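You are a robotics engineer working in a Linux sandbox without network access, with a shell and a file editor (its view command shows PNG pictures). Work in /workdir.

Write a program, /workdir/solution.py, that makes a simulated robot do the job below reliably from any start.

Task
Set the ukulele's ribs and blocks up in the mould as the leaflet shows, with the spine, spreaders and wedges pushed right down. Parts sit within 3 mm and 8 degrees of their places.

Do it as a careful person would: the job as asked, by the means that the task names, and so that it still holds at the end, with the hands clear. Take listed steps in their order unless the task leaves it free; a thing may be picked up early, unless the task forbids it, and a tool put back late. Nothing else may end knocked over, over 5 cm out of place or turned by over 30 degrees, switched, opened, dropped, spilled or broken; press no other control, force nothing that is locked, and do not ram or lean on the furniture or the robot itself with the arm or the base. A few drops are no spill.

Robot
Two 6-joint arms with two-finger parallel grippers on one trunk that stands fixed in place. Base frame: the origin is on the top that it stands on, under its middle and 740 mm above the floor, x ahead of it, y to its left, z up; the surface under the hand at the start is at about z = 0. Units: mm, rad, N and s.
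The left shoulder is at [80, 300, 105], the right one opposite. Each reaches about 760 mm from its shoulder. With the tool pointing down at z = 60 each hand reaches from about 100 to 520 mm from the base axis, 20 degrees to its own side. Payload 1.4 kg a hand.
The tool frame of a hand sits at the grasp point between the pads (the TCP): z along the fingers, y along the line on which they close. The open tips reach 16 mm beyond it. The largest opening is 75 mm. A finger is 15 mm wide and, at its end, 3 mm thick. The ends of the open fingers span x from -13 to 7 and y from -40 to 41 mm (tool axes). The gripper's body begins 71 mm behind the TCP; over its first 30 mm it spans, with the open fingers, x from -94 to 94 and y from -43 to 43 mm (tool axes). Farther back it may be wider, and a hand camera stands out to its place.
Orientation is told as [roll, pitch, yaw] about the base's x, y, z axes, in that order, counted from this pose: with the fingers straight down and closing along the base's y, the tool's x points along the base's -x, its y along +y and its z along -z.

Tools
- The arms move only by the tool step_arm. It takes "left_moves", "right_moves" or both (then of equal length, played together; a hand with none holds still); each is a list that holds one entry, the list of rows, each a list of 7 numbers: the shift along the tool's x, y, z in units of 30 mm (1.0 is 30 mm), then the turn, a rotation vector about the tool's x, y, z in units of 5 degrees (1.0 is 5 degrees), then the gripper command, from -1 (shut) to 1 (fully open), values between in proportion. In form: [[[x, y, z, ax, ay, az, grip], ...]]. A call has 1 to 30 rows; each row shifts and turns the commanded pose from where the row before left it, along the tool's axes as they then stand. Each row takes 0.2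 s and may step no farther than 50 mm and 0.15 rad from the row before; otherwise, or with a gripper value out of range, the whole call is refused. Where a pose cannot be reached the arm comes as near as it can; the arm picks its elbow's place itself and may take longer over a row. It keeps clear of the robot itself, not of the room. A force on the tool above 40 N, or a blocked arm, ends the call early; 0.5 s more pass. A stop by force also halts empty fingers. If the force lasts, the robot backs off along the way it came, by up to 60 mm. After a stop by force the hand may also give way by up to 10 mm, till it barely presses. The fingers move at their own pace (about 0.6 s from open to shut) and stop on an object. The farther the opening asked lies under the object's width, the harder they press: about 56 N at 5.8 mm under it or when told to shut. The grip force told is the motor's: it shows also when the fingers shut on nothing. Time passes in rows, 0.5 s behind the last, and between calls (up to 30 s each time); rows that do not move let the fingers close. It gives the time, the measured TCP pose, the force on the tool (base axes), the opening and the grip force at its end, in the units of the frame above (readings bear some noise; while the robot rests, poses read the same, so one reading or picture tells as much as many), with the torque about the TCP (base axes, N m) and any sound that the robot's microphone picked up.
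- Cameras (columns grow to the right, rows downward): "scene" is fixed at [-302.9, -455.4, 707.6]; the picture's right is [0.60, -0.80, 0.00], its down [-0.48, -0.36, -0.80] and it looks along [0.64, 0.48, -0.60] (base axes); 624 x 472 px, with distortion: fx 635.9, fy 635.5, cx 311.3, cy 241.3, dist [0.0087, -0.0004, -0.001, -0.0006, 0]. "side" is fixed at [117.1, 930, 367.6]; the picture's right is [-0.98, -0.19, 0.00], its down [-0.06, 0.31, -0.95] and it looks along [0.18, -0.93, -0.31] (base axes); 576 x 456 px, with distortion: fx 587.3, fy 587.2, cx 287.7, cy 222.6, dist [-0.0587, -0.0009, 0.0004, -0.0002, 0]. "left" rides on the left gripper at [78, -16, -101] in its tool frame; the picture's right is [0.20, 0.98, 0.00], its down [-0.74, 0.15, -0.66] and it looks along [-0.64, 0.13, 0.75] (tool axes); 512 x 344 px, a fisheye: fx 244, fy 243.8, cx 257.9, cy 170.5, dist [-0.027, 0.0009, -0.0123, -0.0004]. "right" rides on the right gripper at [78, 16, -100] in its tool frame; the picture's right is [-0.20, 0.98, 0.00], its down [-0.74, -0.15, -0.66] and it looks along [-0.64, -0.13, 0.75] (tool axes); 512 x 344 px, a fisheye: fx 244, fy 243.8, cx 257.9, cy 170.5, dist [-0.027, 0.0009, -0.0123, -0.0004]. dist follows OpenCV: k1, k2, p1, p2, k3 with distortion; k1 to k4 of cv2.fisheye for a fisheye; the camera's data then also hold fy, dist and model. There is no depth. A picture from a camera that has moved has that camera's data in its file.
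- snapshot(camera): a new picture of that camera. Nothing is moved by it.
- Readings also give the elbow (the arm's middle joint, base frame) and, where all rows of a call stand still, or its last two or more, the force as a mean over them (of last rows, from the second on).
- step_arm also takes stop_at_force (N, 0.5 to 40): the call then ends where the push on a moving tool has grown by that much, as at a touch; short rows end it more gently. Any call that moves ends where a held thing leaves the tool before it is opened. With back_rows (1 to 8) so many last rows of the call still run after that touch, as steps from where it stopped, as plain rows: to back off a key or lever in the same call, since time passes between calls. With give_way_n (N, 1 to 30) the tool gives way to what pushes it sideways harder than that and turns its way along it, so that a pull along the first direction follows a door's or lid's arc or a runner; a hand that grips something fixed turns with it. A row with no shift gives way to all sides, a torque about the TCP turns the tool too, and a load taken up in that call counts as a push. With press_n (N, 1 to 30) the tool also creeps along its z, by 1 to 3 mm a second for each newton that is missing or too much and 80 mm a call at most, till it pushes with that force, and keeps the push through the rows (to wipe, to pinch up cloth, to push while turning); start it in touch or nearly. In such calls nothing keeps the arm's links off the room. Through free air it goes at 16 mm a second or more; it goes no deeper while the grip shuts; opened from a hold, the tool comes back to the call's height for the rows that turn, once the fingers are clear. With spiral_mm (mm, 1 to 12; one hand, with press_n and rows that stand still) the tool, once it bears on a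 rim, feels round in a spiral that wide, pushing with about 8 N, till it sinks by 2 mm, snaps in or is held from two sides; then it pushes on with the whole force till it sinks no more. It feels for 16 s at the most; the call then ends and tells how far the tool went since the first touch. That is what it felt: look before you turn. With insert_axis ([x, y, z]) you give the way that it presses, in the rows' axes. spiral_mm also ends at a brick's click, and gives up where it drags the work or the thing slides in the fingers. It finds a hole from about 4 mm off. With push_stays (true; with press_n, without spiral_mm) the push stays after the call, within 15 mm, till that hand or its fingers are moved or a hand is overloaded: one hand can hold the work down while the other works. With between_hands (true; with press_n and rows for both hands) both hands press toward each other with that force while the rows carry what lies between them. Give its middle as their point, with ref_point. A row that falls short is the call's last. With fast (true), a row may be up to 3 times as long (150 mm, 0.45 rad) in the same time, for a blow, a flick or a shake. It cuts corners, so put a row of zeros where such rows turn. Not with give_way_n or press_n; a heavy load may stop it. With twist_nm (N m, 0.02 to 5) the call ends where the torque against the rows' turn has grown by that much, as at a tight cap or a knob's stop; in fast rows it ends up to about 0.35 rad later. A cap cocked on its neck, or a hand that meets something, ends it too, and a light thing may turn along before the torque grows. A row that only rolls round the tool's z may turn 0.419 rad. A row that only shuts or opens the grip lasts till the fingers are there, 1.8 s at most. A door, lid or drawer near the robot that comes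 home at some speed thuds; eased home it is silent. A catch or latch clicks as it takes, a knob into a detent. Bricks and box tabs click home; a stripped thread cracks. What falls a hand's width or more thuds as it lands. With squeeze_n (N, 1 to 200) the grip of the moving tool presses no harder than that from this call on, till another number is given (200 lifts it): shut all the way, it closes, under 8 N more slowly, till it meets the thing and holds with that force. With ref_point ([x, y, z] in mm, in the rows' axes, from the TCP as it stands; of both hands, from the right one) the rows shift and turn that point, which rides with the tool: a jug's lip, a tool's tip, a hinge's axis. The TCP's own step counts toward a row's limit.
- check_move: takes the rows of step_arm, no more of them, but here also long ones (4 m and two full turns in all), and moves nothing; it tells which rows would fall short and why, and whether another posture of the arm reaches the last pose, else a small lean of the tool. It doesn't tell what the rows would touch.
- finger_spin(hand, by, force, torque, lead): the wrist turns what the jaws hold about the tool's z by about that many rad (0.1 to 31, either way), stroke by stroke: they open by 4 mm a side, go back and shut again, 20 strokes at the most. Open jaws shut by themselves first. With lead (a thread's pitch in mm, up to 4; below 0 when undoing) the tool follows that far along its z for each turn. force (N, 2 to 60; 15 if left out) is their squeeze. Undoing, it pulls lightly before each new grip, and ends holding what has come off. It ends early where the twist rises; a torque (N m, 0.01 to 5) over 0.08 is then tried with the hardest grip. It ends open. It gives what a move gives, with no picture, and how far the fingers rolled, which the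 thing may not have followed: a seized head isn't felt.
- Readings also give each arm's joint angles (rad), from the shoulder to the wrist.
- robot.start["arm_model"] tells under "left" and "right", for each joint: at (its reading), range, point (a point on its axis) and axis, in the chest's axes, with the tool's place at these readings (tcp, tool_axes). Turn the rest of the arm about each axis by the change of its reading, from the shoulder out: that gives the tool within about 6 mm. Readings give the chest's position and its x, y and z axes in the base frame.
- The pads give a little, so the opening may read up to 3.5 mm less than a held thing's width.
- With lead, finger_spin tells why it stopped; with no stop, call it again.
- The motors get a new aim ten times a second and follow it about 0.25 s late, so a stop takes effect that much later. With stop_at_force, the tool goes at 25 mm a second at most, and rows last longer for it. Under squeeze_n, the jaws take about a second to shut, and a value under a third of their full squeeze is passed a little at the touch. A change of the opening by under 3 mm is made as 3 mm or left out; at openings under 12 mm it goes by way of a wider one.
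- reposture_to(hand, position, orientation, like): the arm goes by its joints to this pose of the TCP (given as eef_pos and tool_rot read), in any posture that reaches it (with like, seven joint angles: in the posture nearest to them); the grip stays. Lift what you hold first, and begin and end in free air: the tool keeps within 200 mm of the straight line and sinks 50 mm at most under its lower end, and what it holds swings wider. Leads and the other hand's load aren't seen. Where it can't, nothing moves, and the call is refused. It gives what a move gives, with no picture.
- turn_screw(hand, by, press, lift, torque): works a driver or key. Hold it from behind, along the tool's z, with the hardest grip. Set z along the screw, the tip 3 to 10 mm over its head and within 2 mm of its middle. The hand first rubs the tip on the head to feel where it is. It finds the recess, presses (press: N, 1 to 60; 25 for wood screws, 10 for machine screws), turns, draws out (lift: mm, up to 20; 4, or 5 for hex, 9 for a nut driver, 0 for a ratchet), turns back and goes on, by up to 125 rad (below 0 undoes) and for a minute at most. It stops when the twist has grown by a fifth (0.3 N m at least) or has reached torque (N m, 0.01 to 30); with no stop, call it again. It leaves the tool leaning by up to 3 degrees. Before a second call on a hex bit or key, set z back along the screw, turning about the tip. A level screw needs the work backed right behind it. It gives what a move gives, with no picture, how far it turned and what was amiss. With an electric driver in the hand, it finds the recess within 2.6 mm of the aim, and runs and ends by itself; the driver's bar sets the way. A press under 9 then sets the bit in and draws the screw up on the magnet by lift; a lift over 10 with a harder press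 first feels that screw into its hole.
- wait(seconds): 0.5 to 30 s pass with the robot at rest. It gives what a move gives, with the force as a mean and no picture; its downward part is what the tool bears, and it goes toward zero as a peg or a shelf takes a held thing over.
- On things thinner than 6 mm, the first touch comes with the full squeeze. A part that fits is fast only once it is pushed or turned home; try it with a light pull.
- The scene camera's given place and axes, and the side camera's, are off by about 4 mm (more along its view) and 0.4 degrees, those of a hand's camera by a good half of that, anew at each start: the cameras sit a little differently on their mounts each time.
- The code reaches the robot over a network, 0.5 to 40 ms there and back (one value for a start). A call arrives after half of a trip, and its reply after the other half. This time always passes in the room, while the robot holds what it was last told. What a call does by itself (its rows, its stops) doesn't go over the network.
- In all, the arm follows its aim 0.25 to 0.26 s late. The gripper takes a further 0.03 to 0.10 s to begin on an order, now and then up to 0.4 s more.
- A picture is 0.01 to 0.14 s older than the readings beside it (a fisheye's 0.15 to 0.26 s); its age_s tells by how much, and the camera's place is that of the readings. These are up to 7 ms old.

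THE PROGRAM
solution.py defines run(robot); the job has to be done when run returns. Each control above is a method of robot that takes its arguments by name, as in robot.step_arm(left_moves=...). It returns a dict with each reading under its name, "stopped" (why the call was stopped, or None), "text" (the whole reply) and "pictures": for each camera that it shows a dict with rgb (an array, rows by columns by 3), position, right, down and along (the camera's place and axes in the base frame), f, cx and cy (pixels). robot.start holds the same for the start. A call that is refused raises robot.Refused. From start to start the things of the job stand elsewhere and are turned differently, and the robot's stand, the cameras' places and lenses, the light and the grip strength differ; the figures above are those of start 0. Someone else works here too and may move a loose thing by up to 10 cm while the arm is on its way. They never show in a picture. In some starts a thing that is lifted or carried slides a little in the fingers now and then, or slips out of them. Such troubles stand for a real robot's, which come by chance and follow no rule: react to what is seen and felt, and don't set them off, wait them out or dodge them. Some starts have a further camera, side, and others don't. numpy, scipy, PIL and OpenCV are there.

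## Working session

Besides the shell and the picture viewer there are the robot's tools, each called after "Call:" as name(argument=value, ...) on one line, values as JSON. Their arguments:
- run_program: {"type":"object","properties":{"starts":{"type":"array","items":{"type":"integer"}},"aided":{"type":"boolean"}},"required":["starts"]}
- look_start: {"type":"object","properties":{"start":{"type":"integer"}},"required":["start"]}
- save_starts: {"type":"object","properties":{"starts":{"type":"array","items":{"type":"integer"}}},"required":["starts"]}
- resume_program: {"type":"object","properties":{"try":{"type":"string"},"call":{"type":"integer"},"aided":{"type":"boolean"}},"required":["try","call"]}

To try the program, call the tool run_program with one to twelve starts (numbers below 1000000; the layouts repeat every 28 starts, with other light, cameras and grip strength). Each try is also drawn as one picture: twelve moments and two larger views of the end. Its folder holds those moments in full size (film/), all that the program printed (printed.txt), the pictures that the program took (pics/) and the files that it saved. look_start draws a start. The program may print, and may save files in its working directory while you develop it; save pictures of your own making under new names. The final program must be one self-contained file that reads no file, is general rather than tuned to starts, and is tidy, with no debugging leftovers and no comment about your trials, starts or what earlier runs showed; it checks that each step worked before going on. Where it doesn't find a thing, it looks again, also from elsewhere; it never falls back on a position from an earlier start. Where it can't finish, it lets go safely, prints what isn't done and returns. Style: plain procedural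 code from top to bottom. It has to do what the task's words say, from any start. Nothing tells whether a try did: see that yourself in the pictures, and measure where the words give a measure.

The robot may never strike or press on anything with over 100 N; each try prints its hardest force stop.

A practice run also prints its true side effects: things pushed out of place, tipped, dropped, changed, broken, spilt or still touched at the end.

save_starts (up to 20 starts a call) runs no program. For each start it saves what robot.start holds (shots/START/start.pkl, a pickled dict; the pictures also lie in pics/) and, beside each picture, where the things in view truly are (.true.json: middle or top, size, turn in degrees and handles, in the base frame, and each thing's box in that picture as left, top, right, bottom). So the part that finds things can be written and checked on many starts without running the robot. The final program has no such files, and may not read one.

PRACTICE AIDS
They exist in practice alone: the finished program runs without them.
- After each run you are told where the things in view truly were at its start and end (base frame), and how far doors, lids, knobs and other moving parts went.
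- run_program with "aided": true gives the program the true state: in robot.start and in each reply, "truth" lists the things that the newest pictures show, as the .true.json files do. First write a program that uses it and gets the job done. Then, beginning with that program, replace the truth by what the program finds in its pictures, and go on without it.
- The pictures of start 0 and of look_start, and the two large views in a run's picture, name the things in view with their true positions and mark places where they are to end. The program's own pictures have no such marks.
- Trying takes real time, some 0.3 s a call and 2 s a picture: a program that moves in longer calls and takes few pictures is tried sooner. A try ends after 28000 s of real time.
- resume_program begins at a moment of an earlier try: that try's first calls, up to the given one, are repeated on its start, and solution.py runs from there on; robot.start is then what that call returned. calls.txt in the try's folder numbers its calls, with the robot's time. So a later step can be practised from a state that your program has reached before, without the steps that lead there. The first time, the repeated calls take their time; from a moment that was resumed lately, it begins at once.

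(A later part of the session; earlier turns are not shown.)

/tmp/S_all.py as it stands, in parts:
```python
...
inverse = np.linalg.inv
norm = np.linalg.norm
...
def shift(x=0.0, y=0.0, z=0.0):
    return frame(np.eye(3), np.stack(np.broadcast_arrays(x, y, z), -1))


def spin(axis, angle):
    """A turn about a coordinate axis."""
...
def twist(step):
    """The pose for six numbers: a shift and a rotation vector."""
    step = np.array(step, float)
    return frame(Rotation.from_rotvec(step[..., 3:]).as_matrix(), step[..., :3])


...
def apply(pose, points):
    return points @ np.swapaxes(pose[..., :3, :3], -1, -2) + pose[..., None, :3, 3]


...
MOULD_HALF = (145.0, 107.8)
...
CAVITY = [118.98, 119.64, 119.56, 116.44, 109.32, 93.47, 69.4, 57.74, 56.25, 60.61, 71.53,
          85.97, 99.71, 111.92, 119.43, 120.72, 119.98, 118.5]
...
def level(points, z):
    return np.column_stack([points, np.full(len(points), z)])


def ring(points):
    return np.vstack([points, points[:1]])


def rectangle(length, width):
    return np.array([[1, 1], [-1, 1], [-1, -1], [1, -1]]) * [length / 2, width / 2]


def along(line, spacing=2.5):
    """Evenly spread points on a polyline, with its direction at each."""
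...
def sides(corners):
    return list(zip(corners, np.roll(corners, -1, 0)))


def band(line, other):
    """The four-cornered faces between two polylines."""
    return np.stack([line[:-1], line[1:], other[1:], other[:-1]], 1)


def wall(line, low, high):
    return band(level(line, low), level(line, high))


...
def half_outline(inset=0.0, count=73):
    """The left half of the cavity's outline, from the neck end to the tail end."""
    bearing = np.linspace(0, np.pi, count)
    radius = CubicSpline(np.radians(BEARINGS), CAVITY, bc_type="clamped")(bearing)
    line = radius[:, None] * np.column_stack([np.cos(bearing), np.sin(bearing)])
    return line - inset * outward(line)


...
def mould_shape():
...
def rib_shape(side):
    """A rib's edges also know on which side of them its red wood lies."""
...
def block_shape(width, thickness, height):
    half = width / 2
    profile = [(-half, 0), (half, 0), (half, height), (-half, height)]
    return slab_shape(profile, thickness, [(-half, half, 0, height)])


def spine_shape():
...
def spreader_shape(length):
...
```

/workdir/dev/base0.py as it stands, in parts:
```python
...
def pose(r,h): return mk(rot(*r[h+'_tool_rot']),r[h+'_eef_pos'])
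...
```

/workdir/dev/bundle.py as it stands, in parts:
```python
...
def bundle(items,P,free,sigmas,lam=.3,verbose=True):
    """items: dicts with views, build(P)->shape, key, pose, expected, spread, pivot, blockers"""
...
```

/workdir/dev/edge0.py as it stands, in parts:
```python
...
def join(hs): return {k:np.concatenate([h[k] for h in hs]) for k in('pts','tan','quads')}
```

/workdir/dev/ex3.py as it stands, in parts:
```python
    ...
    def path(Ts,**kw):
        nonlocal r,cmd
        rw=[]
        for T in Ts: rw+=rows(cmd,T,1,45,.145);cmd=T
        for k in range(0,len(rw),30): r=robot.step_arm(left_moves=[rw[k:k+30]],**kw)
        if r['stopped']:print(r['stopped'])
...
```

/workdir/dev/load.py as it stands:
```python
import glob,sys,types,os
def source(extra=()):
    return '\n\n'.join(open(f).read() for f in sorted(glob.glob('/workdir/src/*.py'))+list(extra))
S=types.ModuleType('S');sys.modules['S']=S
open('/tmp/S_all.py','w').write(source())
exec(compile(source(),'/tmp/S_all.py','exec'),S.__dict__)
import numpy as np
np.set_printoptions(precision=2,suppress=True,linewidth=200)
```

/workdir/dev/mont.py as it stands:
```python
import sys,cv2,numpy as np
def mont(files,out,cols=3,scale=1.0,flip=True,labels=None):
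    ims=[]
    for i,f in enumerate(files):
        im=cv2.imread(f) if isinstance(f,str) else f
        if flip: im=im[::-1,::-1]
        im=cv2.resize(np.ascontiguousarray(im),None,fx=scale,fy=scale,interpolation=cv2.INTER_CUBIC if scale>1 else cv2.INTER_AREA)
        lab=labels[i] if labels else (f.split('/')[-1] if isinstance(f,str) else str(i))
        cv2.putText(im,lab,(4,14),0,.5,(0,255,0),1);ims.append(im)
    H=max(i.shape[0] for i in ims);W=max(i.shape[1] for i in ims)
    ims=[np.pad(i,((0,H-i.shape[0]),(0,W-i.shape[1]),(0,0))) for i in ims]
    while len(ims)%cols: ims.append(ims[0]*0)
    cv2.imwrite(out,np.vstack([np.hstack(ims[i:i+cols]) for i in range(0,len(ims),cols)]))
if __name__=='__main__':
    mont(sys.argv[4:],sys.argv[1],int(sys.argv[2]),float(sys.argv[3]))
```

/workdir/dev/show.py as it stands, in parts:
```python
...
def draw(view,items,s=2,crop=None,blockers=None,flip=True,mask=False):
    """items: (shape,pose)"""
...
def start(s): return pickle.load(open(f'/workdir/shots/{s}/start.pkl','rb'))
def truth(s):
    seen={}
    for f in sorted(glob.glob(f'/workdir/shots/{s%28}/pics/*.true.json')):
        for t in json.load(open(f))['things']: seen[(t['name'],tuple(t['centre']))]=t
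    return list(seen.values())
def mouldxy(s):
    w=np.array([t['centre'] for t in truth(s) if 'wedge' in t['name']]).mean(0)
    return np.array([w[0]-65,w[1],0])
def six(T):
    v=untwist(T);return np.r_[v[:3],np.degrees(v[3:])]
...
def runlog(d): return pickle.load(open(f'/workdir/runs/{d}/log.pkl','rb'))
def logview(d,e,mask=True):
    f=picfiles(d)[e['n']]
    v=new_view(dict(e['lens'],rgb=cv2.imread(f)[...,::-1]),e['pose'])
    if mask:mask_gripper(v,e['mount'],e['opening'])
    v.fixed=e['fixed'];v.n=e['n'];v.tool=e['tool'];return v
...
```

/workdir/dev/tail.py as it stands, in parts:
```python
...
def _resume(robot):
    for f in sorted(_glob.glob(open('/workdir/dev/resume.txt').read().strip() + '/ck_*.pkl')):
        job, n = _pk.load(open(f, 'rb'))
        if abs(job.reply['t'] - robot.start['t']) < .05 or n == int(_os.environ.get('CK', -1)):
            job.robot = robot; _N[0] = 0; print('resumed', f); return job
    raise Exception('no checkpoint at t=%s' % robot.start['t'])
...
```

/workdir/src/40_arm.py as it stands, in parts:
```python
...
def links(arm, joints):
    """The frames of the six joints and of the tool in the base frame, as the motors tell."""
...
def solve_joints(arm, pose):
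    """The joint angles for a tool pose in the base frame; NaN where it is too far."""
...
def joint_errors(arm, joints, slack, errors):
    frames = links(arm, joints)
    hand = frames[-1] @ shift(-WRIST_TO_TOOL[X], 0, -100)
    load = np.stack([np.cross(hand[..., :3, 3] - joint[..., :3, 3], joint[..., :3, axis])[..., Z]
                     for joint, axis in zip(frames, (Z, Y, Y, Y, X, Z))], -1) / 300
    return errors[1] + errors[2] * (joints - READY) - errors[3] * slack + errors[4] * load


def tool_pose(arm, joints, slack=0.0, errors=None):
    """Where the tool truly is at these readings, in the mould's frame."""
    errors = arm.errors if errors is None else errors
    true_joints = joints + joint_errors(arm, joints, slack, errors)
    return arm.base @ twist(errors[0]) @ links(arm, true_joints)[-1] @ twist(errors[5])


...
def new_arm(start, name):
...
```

Call:
run_program(starts=[25,6])

```text
start 25: the program ran to its end; ended at 450 s after 206 calls; force stops 0; side effects: none; picture: runs/009_start25/film.png
truly, at the start (base frame, mm): bent mahogany rib middle [360.0, -110.0, 28.0], turned -90.0 degrees; bent mahogany rib middle [360.0, 250.0, 28.0], turned 90.0 degrees; wide neck block middle [276.0, -77.0, 36.0], turned -95.0 degrees; narrow tail block middle [228.0, 227.0, 36.0], turned -85.0 degrees; notched spine middle [387.0, -258.0, 20.0], turned -131.0 degrees; long spreader middle [505.0, 369.0, 24.0], turned 171.0 degrees; short spreader middle [184.0, -206.0, 24.0], turned 32.0 degrees; medium spreader middle [274.0, 354.0, 24.0], turned 10.0 degrees; walnut wedge middle [425.0, -82.0, 48.0], turned 0.0 degrees; walnut wedge middle [425.0, 222.0, 48.0], turned 0.0 degrees; brass saddle middle [328.0, 406.0, 7.0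], turned -90.0 degrees; brass thumb nut middle [278.0, 408.0, 5.0], turned -90.0 degrees; brass saddle middle [328.0, 454.0, 7.0], turned -90.0 degrees; black tailpiece middle [380.0, 490.0, 6.0], turned 0.0 degrees; silver bridge bar middle [437.0, 490.0, 6.0], turned 0.0 degrees; black jack socket middle [328.0, -485.0, 11.0], turned -90.0 degrees
truly, at the end (base frame, mm): bent mahogany rib middle [360.0, -110.0, 28.0], turned -90.0 degrees; bent mahogany rib middle [360.0, 250.0, 28.0], turned 90.0 degrees; wide neck block middle [276.0, -77.0, 36.0], turned -95.0 degrees; narrow tail block middle [228.0, 227.0, 36.0], turned -85.0 degrees; notched spine middle [387.0, -258.0, 20.0], turned -131.0 degrees; long spreader middle [505.0, 369.0, 24.0], turned 171.0 degrees; short spreader middle [184.0, -206.0, 24.0], turned 32.0 degrees; medium spreader middle [274.0, 354.0, 24.0], turned 10.0 degrees; walnut wedge middle [425.0, -82.0, 48.0], turned 0.0 degrees; walnut wedge middle [425.0, 222.0, 48.0], turned 0.0 degrees; white spacer collar middle [227.0, 498.0, 4.0], turned -90.0 degrees; white spacer collar middle [227.0, 550.0, 4.0], turned -90.0 degrees; brass thumb nut middle [278.0, 457.0, 5.0], turned -90.0 degrees; brass thumb nut middle [278.0, 408.0, 5.0], turned -90.0 degrees; brass thumb nut middle [278.0, 506.0, 5.0], turned -90.0 degrees; brass thumb nut middle [278.0, 555.0, 5.0], turned -90.0 degrees
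0.77/668 0.76/698 0.72/707 0.82/667 0.41/13 0.63/95 0.71/99 0.66/287 0.55/155 0.82/635 0.70/659 0.80/678 0.66/678 0.68/164 0.60/35 0.49/44 0.75/238 0.77/229
== checkpoint call 206 t=450.5 surveyed
19.367453451
0.77 0.76 0.72 0.82 0.41 0.63 0.71 0.66 0.55 0.82 0.70 0.80 0.66 0.68 0.60 0.49 0.75 0.77 0.82 0.81 0.71 0.78 0.81 0.81 0.76 0.72 0.78 0.79 0.74 0.78 0.82 0.81 0.73 0.74 0.79 0.73 0.80 0.79 0.80 0.77 0.78 0.72 0.76 0.79 0.78 0.75 0.76 0.76 0.73 0.77 0.73 0.76 0.71 0.74 0.79 0.76 0.77 0.83 0.84 0.84 0.77 0.75 0.78 0.77 0.84 0.82 0.80 0.80 0.78 0.33 0.81 0.22 0.76 0.81 0.84 0.79 0.87 0.77 0.80 0.81 0.76 0.77 0.77 0.83 0.78 0.83 0.78 0.79 0.78 0.83

start 6: the program ran to its end; ended at 395 s after 198 calls; force stops 0; side effects: none; picture: runs/009_start6/film.png
truly, at the start (base frame, mm): bent mahogany rib middle [360.0, -60.0, 28.0], turned -90.0 degrees; bent mahogany rib middle [360.0, 300.0, 28.0], turned 90.0 degrees; wide neck block middle [215.0, -29.0, 36.0], turned -76.0 degrees; narrow tail block middle [157.0, 266.0, 36.0], turned 157.0 degrees; notched spine middle [386.0, -212.0, 20.0], turned -159.0 degrees; long spreader middle [491.0, 414.0, 24.0], turned 26.0 degrees; short spreader middle [170.0, -175.0, 24.0], turned 99.0 degrees; medium spreader middle [310.0, 376.0, 24.0], turned 179.0 degrees; walnut wedge middle [425.0, -32.0, 48.0], turned 0.0 degrees; walnut wedge middle [425.0, 272.0, 48.0], turned 0.0 degrees; black jack socket middle [328.0, -435.0, 11.0], turned -90.0 degrees; brass saddle middle [328.0, 456.0, 7.0], turned -90.0 degrees; blue tone potentiometer middle [259.0, -435.0, 18.0], turned -90.0 degrees; brass thumb nut middle [278.0, 458.0, 5.0], turned -90.0 degrees; brass saddle middle [328.0,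 504.0, 7.0], turned -90.0 degrees; brass thumb nut middle [278.0, 507.0, 5.0], turned -90.0 degrees
truly, at the end (base frame, mm): bent mahogany rib middle [360.0, -60.0, 28.0], turned -90.0 degrees; bent mahogany rib middle [360.0, 300.0, 28.0], turned 90.0 degrees; wide neck block middle [215.0, -29.0, 36.0], turned -76.0 degrees; narrow tail block middle [157.0, 266.0, 36.0], turned 157.0 degrees; notched spine middle [386.0, -212.0, 20.0], turned -159.0 degrees; long spreader middle [491.0, 414.0, 24.0], turned 26.0 degrees; short spreader middle [170.0, -175.0, 24.0], turned 99.0 degrees; medium spreader middle [310.0, 376.0, 24.0], turned 179.0 degrees; walnut wedge middle [425.0, -32.0, 48.0], turned 0.0 degrees; walnut wedge middle [425.0, 272.0, 48.0], turned 0.0 degrees; brass thumb nut middle [278.0, 458.0, 5.0], turned -90.0 degrees; white spacer collar middle [227.0, 548.0, 4.0], turned -90.0 degrees; brass thumb nut middle [278.0, 507.0, 5.0], turned -90.0 degrees; brass thumb nut middle [278.0, 556.0, 5.0], turned -90.0 degrees; brass saddle middle [328.0, 456.0, 7.0], turned -90.0 degrees; brass saddle middle [328.0, 504.0, 7.0], turned -90.0 degrees
0.68/814 0.73/692 0.73/681 0.78/624 0.48/65 0.68/92 0.62/31 0.72/144 0.62/46 0.75/688 0.82/608 0.80/604 0.77/684 0.64/101 0.55/24 0.72/310 0.63/55 0.71/99
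== checkpoint call 198 t=394.7 surveyed
17.658721207
0.68 0.73 0.73 0.78 0.48 0.68 0.62 0.72 0.62 0.75 0.82 0.80 0.77 0.64 0.55 0.72 0.63 0.71 0.75 0.83 0.81 0.80 0.75 0.72 0.78 0.77 0.72 0.80 0.76 0.70 0.72 0.77 0.71 0.74 0.77 0.81 0.82 0.71 0.82 0.75 0.74 0.73 0.74 0.74 0.82 0.79 0.75 0.74 0.66 0.72 0.76 0.72 0.80 0.79 0.76 0.82 0.76 0.83 0.84 0.81 0.77 0.75 0.84 0.87 0.78 0.77 0.83 0.80 0.80 0.83 0.77 0.77 0.82 0.78 0.78 0.77 0.82 0.78 0.78 0.84 0.81 0.82 0.79 0.78 0.78 0.81 0.77 0.80 0.82 0.76
```

```bash
cd /workdir; sed -i 's/sp=np.array(it\[.spread.\],float)/sp=np.array(it["spread"],float)/' dev/bundle.py; cat > dev/t20.py <<'E'
import sys,time;sys.path.insert(0,'/workdir/dev')
from bundle import *
def build(P):
    S.CAVITY=[P[f'r{i}'] for i in range(18)]
    half=half_outline();cav=np.vstack([half,half[-2::-1]*[1,-1]]);h2=half_outline(P['in']);cav2=np.vstack([h2,h2[-2::-1]*[1,-1]])
    def outs(e):
        angles=np.arange(4)[:,None]*np.pi/2+np.linspace(0,np.pi/2,6)
        c=rectangle(2*(145-P['rc']),2*(P['W']-P['rc']))[:,None]
        return ring((c+(P['rc']+e)*np.stack([np.cos(angles),np.sin(angles)],-1)).reshape(-1,2))
    g=np.array([(P[f'g{i+k}'],P[f'w{i}']) for i in range(5) for k in(0,1)]);g=np.vstack([g,g[::-1]*[1,-1]])
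    t=np.linspace(0,2*np.pi,17);dot=np.c_[P['dx']+P['dr']*np.cos(t),P['dr']*np.sin(t)]
    L=[level(cav,P['top']),level(cav2,P['floor']),level(outs(0),P['top']),level(outs(P['be']),P['bz']),level(dot,P['top']),*sides(level(g,P['floor']))]
    rim=cav[::2];border=rim/np.abs(rim/np.subtract(MOULD_HALF,2)).max(1,keepdims=True)
    pts,tan=(np.vstack(h) for h in zip(*(along(l,3.) for l in L)))
    return SimpleNamespace(points=pts,tangents=tan,red_side=None,faces=np.vstack([wall(cav2[::2]*1.003,P['floor'],P['top']),wall(outs(min(0,P['be'])),0,P['top']),band(level(rim*1.01,P['top']),level(border,P['top']))]))
P=dict(top=52,floor=16,W=107.8,rc=20.6,be=0,bz=0,dx=132.7,dr=5.1,g0=115.7,g1=97.4,g2=85.5,g3=-86.5,g4=-98.7,g5=-115.4,w0=19.3,w1=7.4,w2=9.3,w3=7.4,w4=15.3);P['in']=0
for i in range(18):P[f'r{i}']=CAVITY[i]
items=[]
for d in('009_start25','009_start6'):
    for e in runlog(d)['views']:
        if e['fixed'] and e['count']>400:
            v=logview(d,e);items.append(dict(views=[v],build=build,key=0,pose=np.eye(4),expected=np.eye(4),pivot=v.pose,spread=(3,3,3,.02,.02,.02),d=d,n=e['n']))
free=[k for k in P if k!='top']
P,sd=bundle(items,P,free,(1.2,1,1,.8,.7,.6,.6,.6));print({k:round(float(v),2) for k,v in P.items()})
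pickle.dump({(it['d'],it['n']):inverse(it['pose'])@it['views'][0].pose for it in items},open('/tmp/cams.pkl','wb'))
h=build(P);o=sorted(items,key=lambda it:it['views'][0].pose[2,3])
mont([draw(it['views'][0],[(h,it['pose'])],3,(60,110,460,344)) for it in(o[2],o[11])],'v/a.png',1,1,False)
E
python3 dev/t20.py
cat > /tmp/b.py <<'E'
import sys,time;sys.path.insert(0,'/workdir/dev')
from show import *
for d in('009_start25','009_start6'):
  L=runlog(d)
  for h in('left','right'):
    a=new_arm(start(0),h);Mv=[m for m in L['moves'] if m['arm']==h];T=[];D=[]
    for m in Mv:
        F=links(a,m['q']);p=F[-1][:3,3]
        T.append([f[:3,ax]@(np.cross((p-f[:3,3])/1000,m['F'])+m['M']) for f,ax in zip(F,(2,1,1,1,0,2))]);D.append(m['cmd']-m['q'])
    T=np.array(T);D=np.array(D)
    print(d,h,'k',np.array([np.polyfit(D[:,j],T[:,j],1)[0] for j in range(6)]),'corr',np.array([np.corrcoef(D[:,j],T[:,j])[0,1] for j in range(6)]),'c0',np.array([np.polyfit(D[:,j],T[:,j],1)[1] for j in range(6)]))
    E=np.array([six(inverse(e['pred'])@e['tool']) for e in L['views'] if e['arm']==h and e['fixed']]);print('  pred err',np.sqrt((E[10:]**2).mean(0)))
E
python3 /tmp/b.py
```

```text
1.2 0.282 71505 1.89 bz
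1 0.222 71802 0.48 bz
1 0.22 71753 0.09 bz
0.8 0.207 70840 0.05 bz
0.7 0.198 70158 0.05 bz
0.6 0.188 69313 0.05 bz
0.6 0.186 69348 0.04 g5
0.6 0.186 69330 0.02 bz
{'top': 52.0, 'floor': 16.24, 'W': 107.58, 'rc': 20.29, 'be': -0.03, 'bz': 2.66, 'dx': 132.24, 'dr': 5.59, 'g0': 114.76, 'g1': 96.86, 'g2': 84.84, 'g3': -86.81, 'g4': -98.73, 'g5': -115.34, 'w0': 19.36, 'w1': 7.54, 'w2': 9.45, 'w3': 7.51, 'w4': 15.38, 'in': -0.3, 'r0': 118.57, 'r1': 119.22, 'r2': 119.18, 'r3': 116.13, 'r4': 109.1, 'r5': 93.39, 'r6': 69.3, 'r7': 57.52, 'r8': 55.98, 'r9': 60.28, 'r10': 71.11, 'r11': 85.63, 'r12': 99.48, 'r13': 111.84, 'r14': 119.52, 'r15': 120.93, 'r16': 120.19, 'r17': 118.73}
009_start25 left k [-15.73  27.94 -67.51  15.06  -1.05  -2.87] corr [-0.29  0.83 -0.91  0.35 -0.11 -0.28] c0 [-0.07  0.24 -0.25  0.25  0.02  0.  ]
  pred err [1.09 1.46 1.2  0.32 0.33 0.74]
009_start25 right k [-33.21  21.69 -70.14   1.69   3.2   -4.14] corr [-0.5   0.65 -0.87  0.03  0.36 -0.36] c0 [-0.18  0.15 -0.45  0.29  0.04 -0.01]
  pred err [1.32 2.89 1.55 0.43 0.29 0.62]
009_start6 left k [-30.45  26.56 -70.47   7.06  -2.62  -4.67] corr [-0.57  0.79 -0.92  0.15 -0.35 -0.57] c0 [ 0.02  0.16  0.28  0.26 -0.01  0.02]
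  pred err [1.08 2.07 1.08 0.35 0.26 0.39]
009_start6 right k [-19.67  22.88 -72.68  28.7   -0.32  -2.23] corr [-0.31  0.69 -0.83  0.45 -0.03 -0.24] c0 [-0.04  0.29  0.52  0.31  0.01 -0.05]
  pred err [1.38 1.78 0.87 0.39 0.36 0.57]
```

View /workdir/v/a.png

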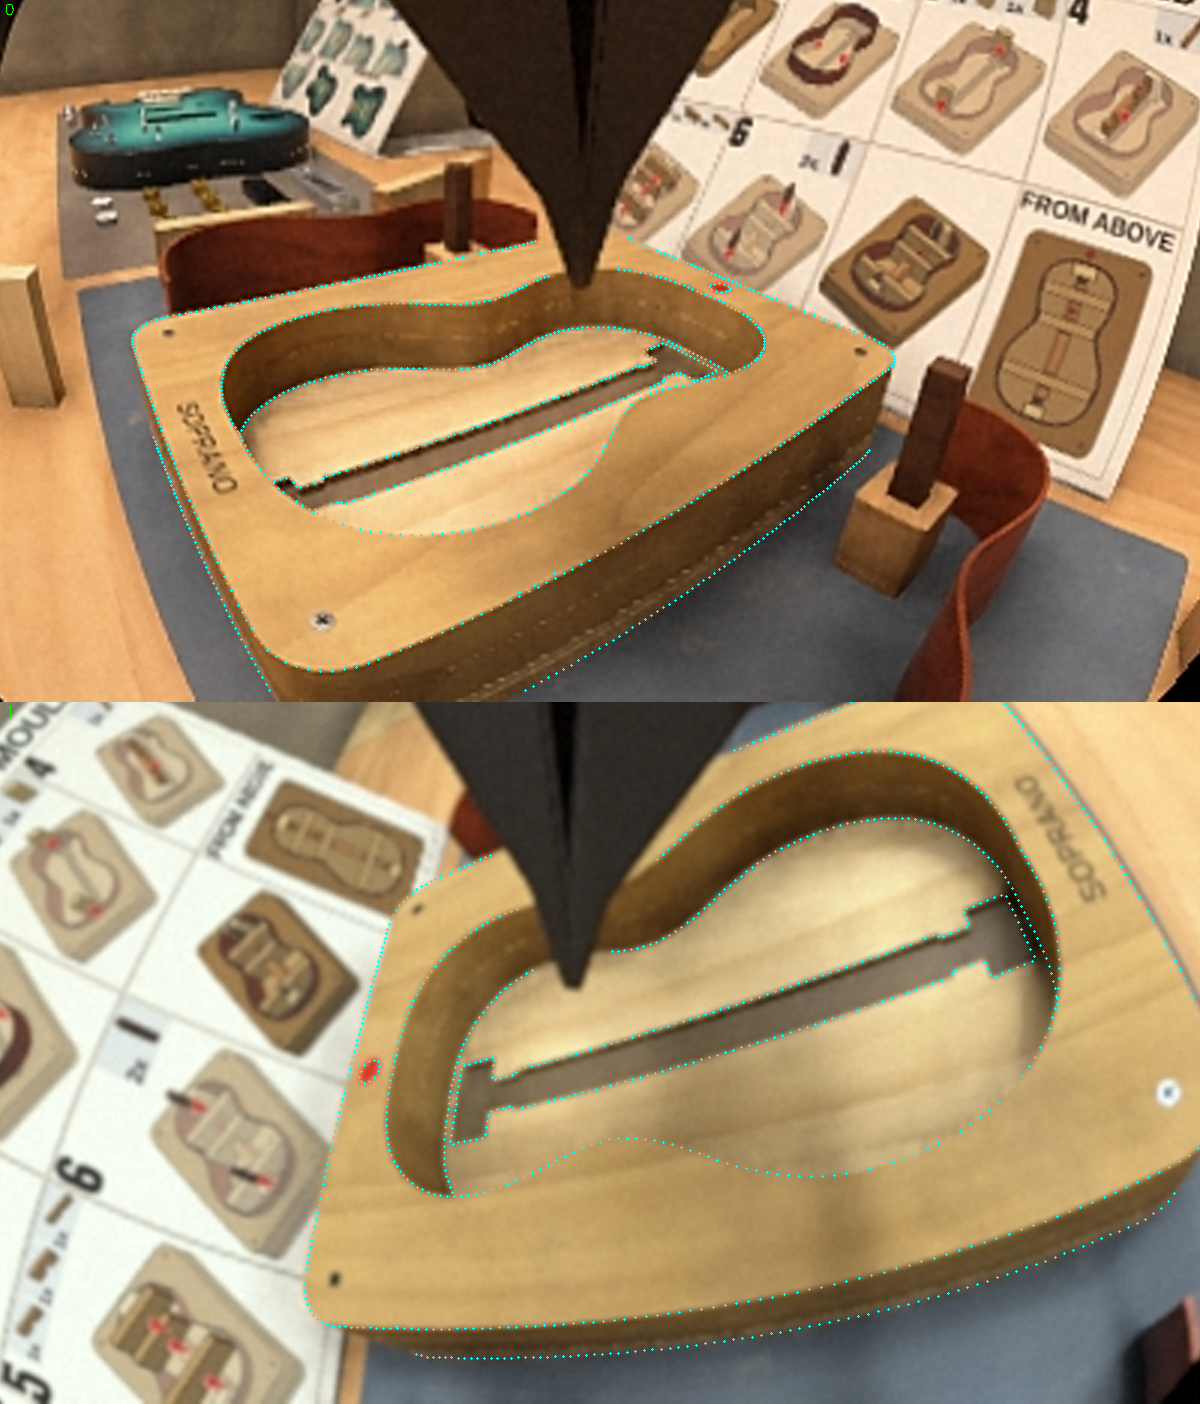

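```bash
cd /workdir; cat > dev/t21.py <<'E'
import sys,time;sys.path.insert(0,'/workdir/dev')
from bundle import *
C=pickle.load(open('/tmp/cams.pkl','rb'))
def rib(P,side):
    S.RIB_PLAY,S.RIB_THICKNESS,S.RIB_HEIGHT=P['play'],P['rt'],P['rh']
    S.CAVITY=[P[f'r{i}'] for i in range(18)]
    def rl(side,inset):
        line=half_outline(P['play']+inset);line[0,1]=P['e0'];line[-1,1]=P['e1'];return (line-[0,50])*[1,side]
    S.rib_line=rl;return rib_shape(side)
def up(h,P):h.points=h.points+[0,0,P['tz']];h.faces=h.faces+[0,0,P['tz']];return h
def spine(P):
    S.SPINE=(P['sl'],P['st'],P['sh']);S.SPINE_NOTCHES=(P['n1'],P['n2'],P['n3']);S.SPINE_NOTCH_WIDTH=P['nw'];S.SPINE_NOTCH_FLOOR=P['nf'];return spine_shape()
def spr(P,k):
    S.SPREADER_THICKNESS,S.SPREADER_HEIGHT,S.SPREADER_NOTCH,S.SPREADER_BEVEL=P['pt'],P['ph'],(P['pw'],P['pd']),(P['bx'],P['bz']);return spreader_shape(P[k])
def wedge(P):
    h=block_shape(P['wx'],P['wy'],50);h.points=h.points+[0,0,P['wtop']-50];h.faces=h.faces+[0,0,P['wtop']-50];k=h.points[:,2]>P['wtop']-48.9
    g=block_shape(P['hx'],P['hy'],P['hz']);return SimpleNamespace(points=np.vstack([h.points[k],g.points]),tangents=np.vstack([h.tangents[k],g.tangents]),faces=np.vstack([h.faces,g.faces]),red_side=None)
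B={'neck':lambda P:block_shape(P['kw'],P['kt'],P['kh']),'tail block':lambda P:block_shape(P['tw'],P['tt'],P['kh']),'spine':spine,'long':lambda P:spr(P,'long'),'medium':lambda P:spr(P,'medium'),'short':lambda P:spr(P,'short'),'ribL':lambda P:rib(P,1),'ribR':lambda P:rib(P,-1),'wedge':wedge}
P=dict(tz=2,play=.6,rt=2.5,rh=55,e0=.6,e1=.6,sl=171,st=18,sh=40,n1=-59.2,n2=23,n3=69,nw=18,nf=22,pt=16,ph=47,pw=19.5,pd=18,bx=3,bz=8,long=152,medium=116,short=98,kw=38,kt=18,kh=72,tw=30,tt=16,wx=12,wy=14,wtop=91,hx=30,hy=31,hz=35)
R=[118.57,119.22,119.18,116.13,109.1,93.39,69.3,57.52,55.98,60.28,71.11,85.63,99.48,111.84,119.52,120.93,120.19,118.73]
for i in range(18):P[f'r{i}']=R[i]
items=[];M=mould_shape()
for d,s in(('009_start25',25),('009_start6',6)):
    V=[]
    for e in runlog(d)['views']:
        if (d,e['n']) in C: v=logview(d,e);v.pose=C[d,e['n']];V.append(v)
    its=[]
    for t in truth(s):
        k=[k for k in('rib','neck','tail block','spine','long','medium','short','wedge') if k in t['name']]
        if not k:continue
        k=k[0];c=np.array(t['centre'])-mouldxy(s);T=shift(c[0],c[1])@spin(Z,np.radians(t['yaw']))
        if k=='rib':sg=np.sign(c[1]);k='ribL' if sg>0 else 'ribR';T=T@spin(Z,-sg*np.pi/2)@shift(0,sg*9.5)
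        b=lambda P,k=k:up(B[k](P),P)
        its.append(dict(views=[v for v in V if norm(v.pose[:3,3]-T[:3,3])<400],build=b,key=k,pose=T,expected=T,spread=(3,3,0,0,0,.03),k=k))
    for it in its:it['blockers']=[M.faces]+[apply(o['pose'],o['build'](P).faces) for o in its if o is not it]
    items+=its
free=[k for k in P if k not in('play',)]
P,sd=bundle(items,P,free,(2,1.5,1,1,.8,.7,.7),lam=2);print({k:round(float(P[k]),2) for k in free});print(np.array([P[f'r{i}'] for i in range(18)])-R)
for it in items:print(it['k'],len(it['views']),six(inverse(it['expected'])@it['pose'])[[0,1,5]],end='; ')
E
python3 dev/t21.py 2>&1 | tail -15
cat > /tmp/b.py <<'E'
import sys,time;sys.path.insert(0,'/workdir/dev')
from show import *
import __main__
np.set_printoptions(precision=1)
for d in('009_start25','009_start6'):
  L=runlog(d);job,_=pickle.load(open(glob.glob(f'/workdir/runs/{d}/ck_*')[0],'rb'))
  for a in job.arms:
    V=[e for e in L['views'] if e['arm']==a.name and e['fixed'] and e['count']>400];Mv={m['n']:m for m in L['moves']}
    q=np.array([e['q'] for e in V]);T=np.array([e['tool'] for e in V]);sl=np.array([e['slack'] for e in V])
    qt=solve_joints(a,inverse(a.base@twist(a.errors[0]))@T@inverse(twist(a.errors[5])))
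    r=(qt-q-joint_errors(a,q,sl,a.errors))*1e3
    print(d,a.name,len(V),'res',r.std(0),'cart',np.array([six(inverse(x)@y) for x,y in zip(T,tool_pose(a,q,sl))]).std(0));print(a.errors[1:5]*1e3)
    for j in(0,3,5):
        o=np.argsort(q[:,j]);print(' j',j+1,' '.join(f'{q[i,j]:.1f}:{r[i,j]:.0f}{"+" if sl[i,j]>0 else "-"}' for i in o[::2]))
E
python3 /tmp/b.py
```

```text
2 0.695 31659 2.56 bz
1.5 0.492 31633 1.24 bz
1 0.425 29898 0.38 bz
1 0.423 29919 0.12 bz
0.8 0.39 28567 0.1 st
0.7 0.37 27647 0.07 st
0.7 0.369 27647 0.05 r10
{'tz': 2.12, 'rt': 2.78, 'rh': 54.67, 'e0': 0.76, 'e1': 0.72, 'sl': 170.44, 'st': 17.99, 'sh': 39.26, 'n1': -58.9, 'n2': 22.95, 'n3': 68.86, 'nw': 17.75, 'nf': 21.27, 'pt': 16.11, 'ph': 45.75, 'pw': 20.13, 'pd': 17.15, 'bx': 2.01, 'bz': 3.68, 'long': 151.19, 'medium': 114.86, 'short': 98.2, 'kw': 37.86, 'kt': 17.34, 'kh': 70.82, 'tw': 29.85, 'tt': 15.97, 'wx': 11.81, 'wy': 13.68, 'wtop': 89.72, 'hx': 32.01, 'hy': 31.79, 'hz': 35.16, 'r0': 118.43, 'r1': 119.68, 'r2': 119.48, 'r3': 116.55, 'r4': 109.43, 'r5': 93.78, 'r6': 69.74, 'r7': 58.0, 'r8': 56.4, 'r9': 60.76, 'r10': 71.71, 'r11': 86.26, 'r12': 100.12, 'r13': 112.35, 'r14': 119.88, 'r15': 121.19, 'r16': 120.44, 'r17': 119.1}
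[-0.14  0.46  0.3   0.42  0.33  0.39  0.44  0.48  0.42  0.48  0.6   0.63  0.64  0.51  0.36  0.26  0.25  0.37]
ribR 43 [-0.24 -0.54 -0.19]; ribL 38 [-0.24  0.55  0.14]; neck 60 [ 0.3  -0.7  -0.35]; tail block 52 [-0.27 -0.26  0.76]; spine 17 [ 0.56 -0.7   0.49]; long 15 [ 0.84 -0.83 -0.29]; short 32 [-0.02  0.31 -0.31]; medium 30 [0.4  0.   0.23]; wedge 42 [-0.11  0.18 -0.31]; wedge 38 [-0.06 -0.12  0.2 ]; ribR 57 [-0.23 -0.5  -0.15]; ribL 40 [-0.01  0.91  0.05]; neck 71 [-0.54 -0.04 -0.42]; tail block 49 [-0.12  0.39  0.62]; spine 30 [ 0.42 -0.72 -0.11]; long 9 [1.09 1.07 0.11]; short 41 [-0.3  -0.06  0.15]; medium 31 [ 0.19 -0.18 -0.02]; wedge 53 [-0.13  0.2  -0.3 ]; wedge 31 [ 0.05 -0.03  0.29]; 009_start25 left 39 res [ 6.   4.1  4.7  4.3  6.2 11. ] cart [1.  1.1 0.9 0.2 0.3 0.6]
[[ -0.3  -2.   -5.8  18.5  -2.7 -76.8]
 [ -1.8  -2.1  -5.5  -7.3  -6.7  -4.1]
 [  4.7   1.8   1.3   3.9   4.7  12.8]
 [  0.    3.7   9.8  -4.8   2.3   0. ]]
 j 1 -1.2:-3- -1.1:-5- -1.0:-5- -0.9:0- -0.9:2- -0.8:0- -0.8:-8- -0.8:1- -0.7:-2- -0.7:5- -0.7:-3- -0.7:-1+ -0.7:1+ -0.6:-21- -0.6:-2+ -0.5:-2+ -0.4:-6- -0.3:2+ -0.1:-4+ 0.0:4+
 j 4 0.5:5- 0.6:-4- 0.7:-2- 0.8:-1- 0.8:10- 0.9:-3- 1.0:-2- 1.0:-1- 1.0:5- 1.1:1- 1.1:-3- 1.2:6+ 1.2:1+ 1.2:3- 1.3:-2+ 1.3:-1+ 1.3:-5+ 1.4:-6+ 1.4:2+ 1.4:-3+
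 j 6 -1.9:-12- -1.8:-10- -1.8:10- -1.5:8- -1.5:7- -1.4:9- -1.4:-5- -1.1:13- -0.8:-19+ -0.6:4+ 0.1:24- 0.7:7+ 0.7:-3- 1.2:-2- 1.2:-1- 1.3:-5+ 1.4:17+ 1.6:4+ 1.7:20+ 2.0:-13+
009_start25 right 38 res [ 4.  26.6 57.6 28.9  7.8  7.9] cart [1.5 2.5 1.3 0.3 0.3 0.5]
[[ 17.5   9.9 -28.2 -70.   -3.7  24. ]
 [ -5.8   2.   -2.8  -6.7 -12.9  -4.2]
 [  4.3   0.9   1.5   3.8   4.   12.4]
 [  0.   -1.2   2.5  11.2   5.    0. ]]
 j 1 0.4:-1- 0.5:-1- 0.5:5+ 0.6:2- 0.7:-1- 0.7:-1- 0.7:-0- 0.7:19- 0.8:0- 0.8:-0+ 0.8:-3- 0.9:5- 0.9:-4+ 1.0:1+ 1.1:-5+ 1.1:-4+ 1.1:3+ 1.1:-1+ 1.2:3+
 j 4 0.4:-7- 0.6:-8- 0.7:5- 0.9:0+ 1.0:-0- 1.0:-9- 1.0:8+ 1.1:-2- 1.1:-2+ 1.2:6- 1.2:160- 1.2:-4+ 1.2:-16+ 1.3:-71- 1.3:4- 1.3:1+ 1.4:-4+ 1.4:1- 1.4:-12-
 j 6 -2.0:5- -1.9:3- -1.8:13- -1.5:4- -1.4:10- -0.7:-7- -0.4:-3+ 0.6:-8+ 0.6:4- 0.9:-6+ 0.9:-17+ 1.3:4+ 1.4:-1- 1.4:-3+ 1.5:11+ 1.7:-9+ 1.8:9+ 1.8:-5+ 2.0:-1+
009_start6 left 40 res [ 5.1  9.1 18.9  8.1  5.1  7. ] cart [0.8 1.7 0.9 0.3 0.2 0.3]
[[ 18.8   2.9  -8.2  60.6   5.9  74.1]
 [ -5.8  -3.8  -5.5  -0.7 -10.5  -0.7]
 [  3.8   1.2   0.3   2.8   5.1  10.7]
 [  0.    0.2  12.2  10.6   3.9   0. ]]
 j 1 -1.2:-6- -1.0:0- -0.9:-4- -0.7:2- -0.7:6- -0.7:6- -0.7:0- -0.6:-6- -0.6:1- -0.6:-2+ -0.5:-6+ -0.5:-0+ -0.5:-0+ -0.4:-18+ -0.3:-0+ -0.3:-1+ -0.3:-4+ -0.2:4+ -0.0:2- 0.1:-0+
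 j 4 0.6:-1- 0.8:-2- 1.0:4- 1.0:-7+ 1.1:-16+ 1.1:-1- 1.1:-1- 1.1:3- 1.1:-0- 1.2:1+ 1.2:5- 1.2:3- 1.3:-4+ 1.3:1- 1.3:-4+ 1.3:0+ 1.3:-6+ 1.4:-7- 1.4:-0+ 1.4:-43-
 j 6 -2.0:15- -1.9:-3- -1.7:-5- -1.6:4- -1.5:15- -1.4:-4- -1.3:1- -1.2:-3+ -0.8:-4+ -0.5:2- -0.4:4+ -0.4:14- -0.3:-11- -0.2:2+ 0.0:-1- 0.2:-12- 0.7:2+ 1.0:8+ 1.2:-9+ 1.3:-4+
009_start6 right 40 res [ 2.9  6.6 11.8  8.8  6.   9.2] cart [1.3 1.3 0.8 0.3 0.3 0.5]
[[ 12.7  -0.2 -14.8  10.   21.   -6.9]
 [ -8.3  -1.9  -3.2  -6.2 -12.3  -4.5]
 [  4.1   2.2   1.8   3.4   5.1  15.7]
 [  0.    6.8  11.1   1.9   3.7   0. ]]
 j 1 0.5:-0- 0.7:0- 0.7:-2- 0.8:4- 0.8:1- 0.8:2+ 0.8:0+ 0.9:0- 0.9:0+ 0.9:-1+ 1.0:3+ 1.0:-1- 1.0:-0+ 1.0:-0+ 1.0:2+ 1.1:1+ 1.1:0+ 1.1:0+ 1.1:1+ 1.2:-1+
 j 4 0.5:4- 0.6:-2- 0.7:1- 0.8:4- 0.8:-8+ 0.9:-1- 1.0:-13- 1.0:-8- 1.0:1- 1.2:6+ 1.2:-13+ 1.2:-16+ 1.2:-15+ 1.3:1- 1.3:-5+ 1.3:-16- 1.4:-19+ 1.4:5+ 1.4:0+ 1.4:-11+
 j 6 -2.0:-5- -1.6:-5- -1.4:5- -1.3:9- -1.1:-11+ -1.1:9- -0.9:10- -0.7:2- -0.2:7- 0.4:3- 0.4:-15+ 0.8:7+ 1.0:-7- 1.1:1- 1.2:2+ 1.3:4- 1.6:-17+ 1.7:14+ 1.7:-10+ 1.8:5+
```

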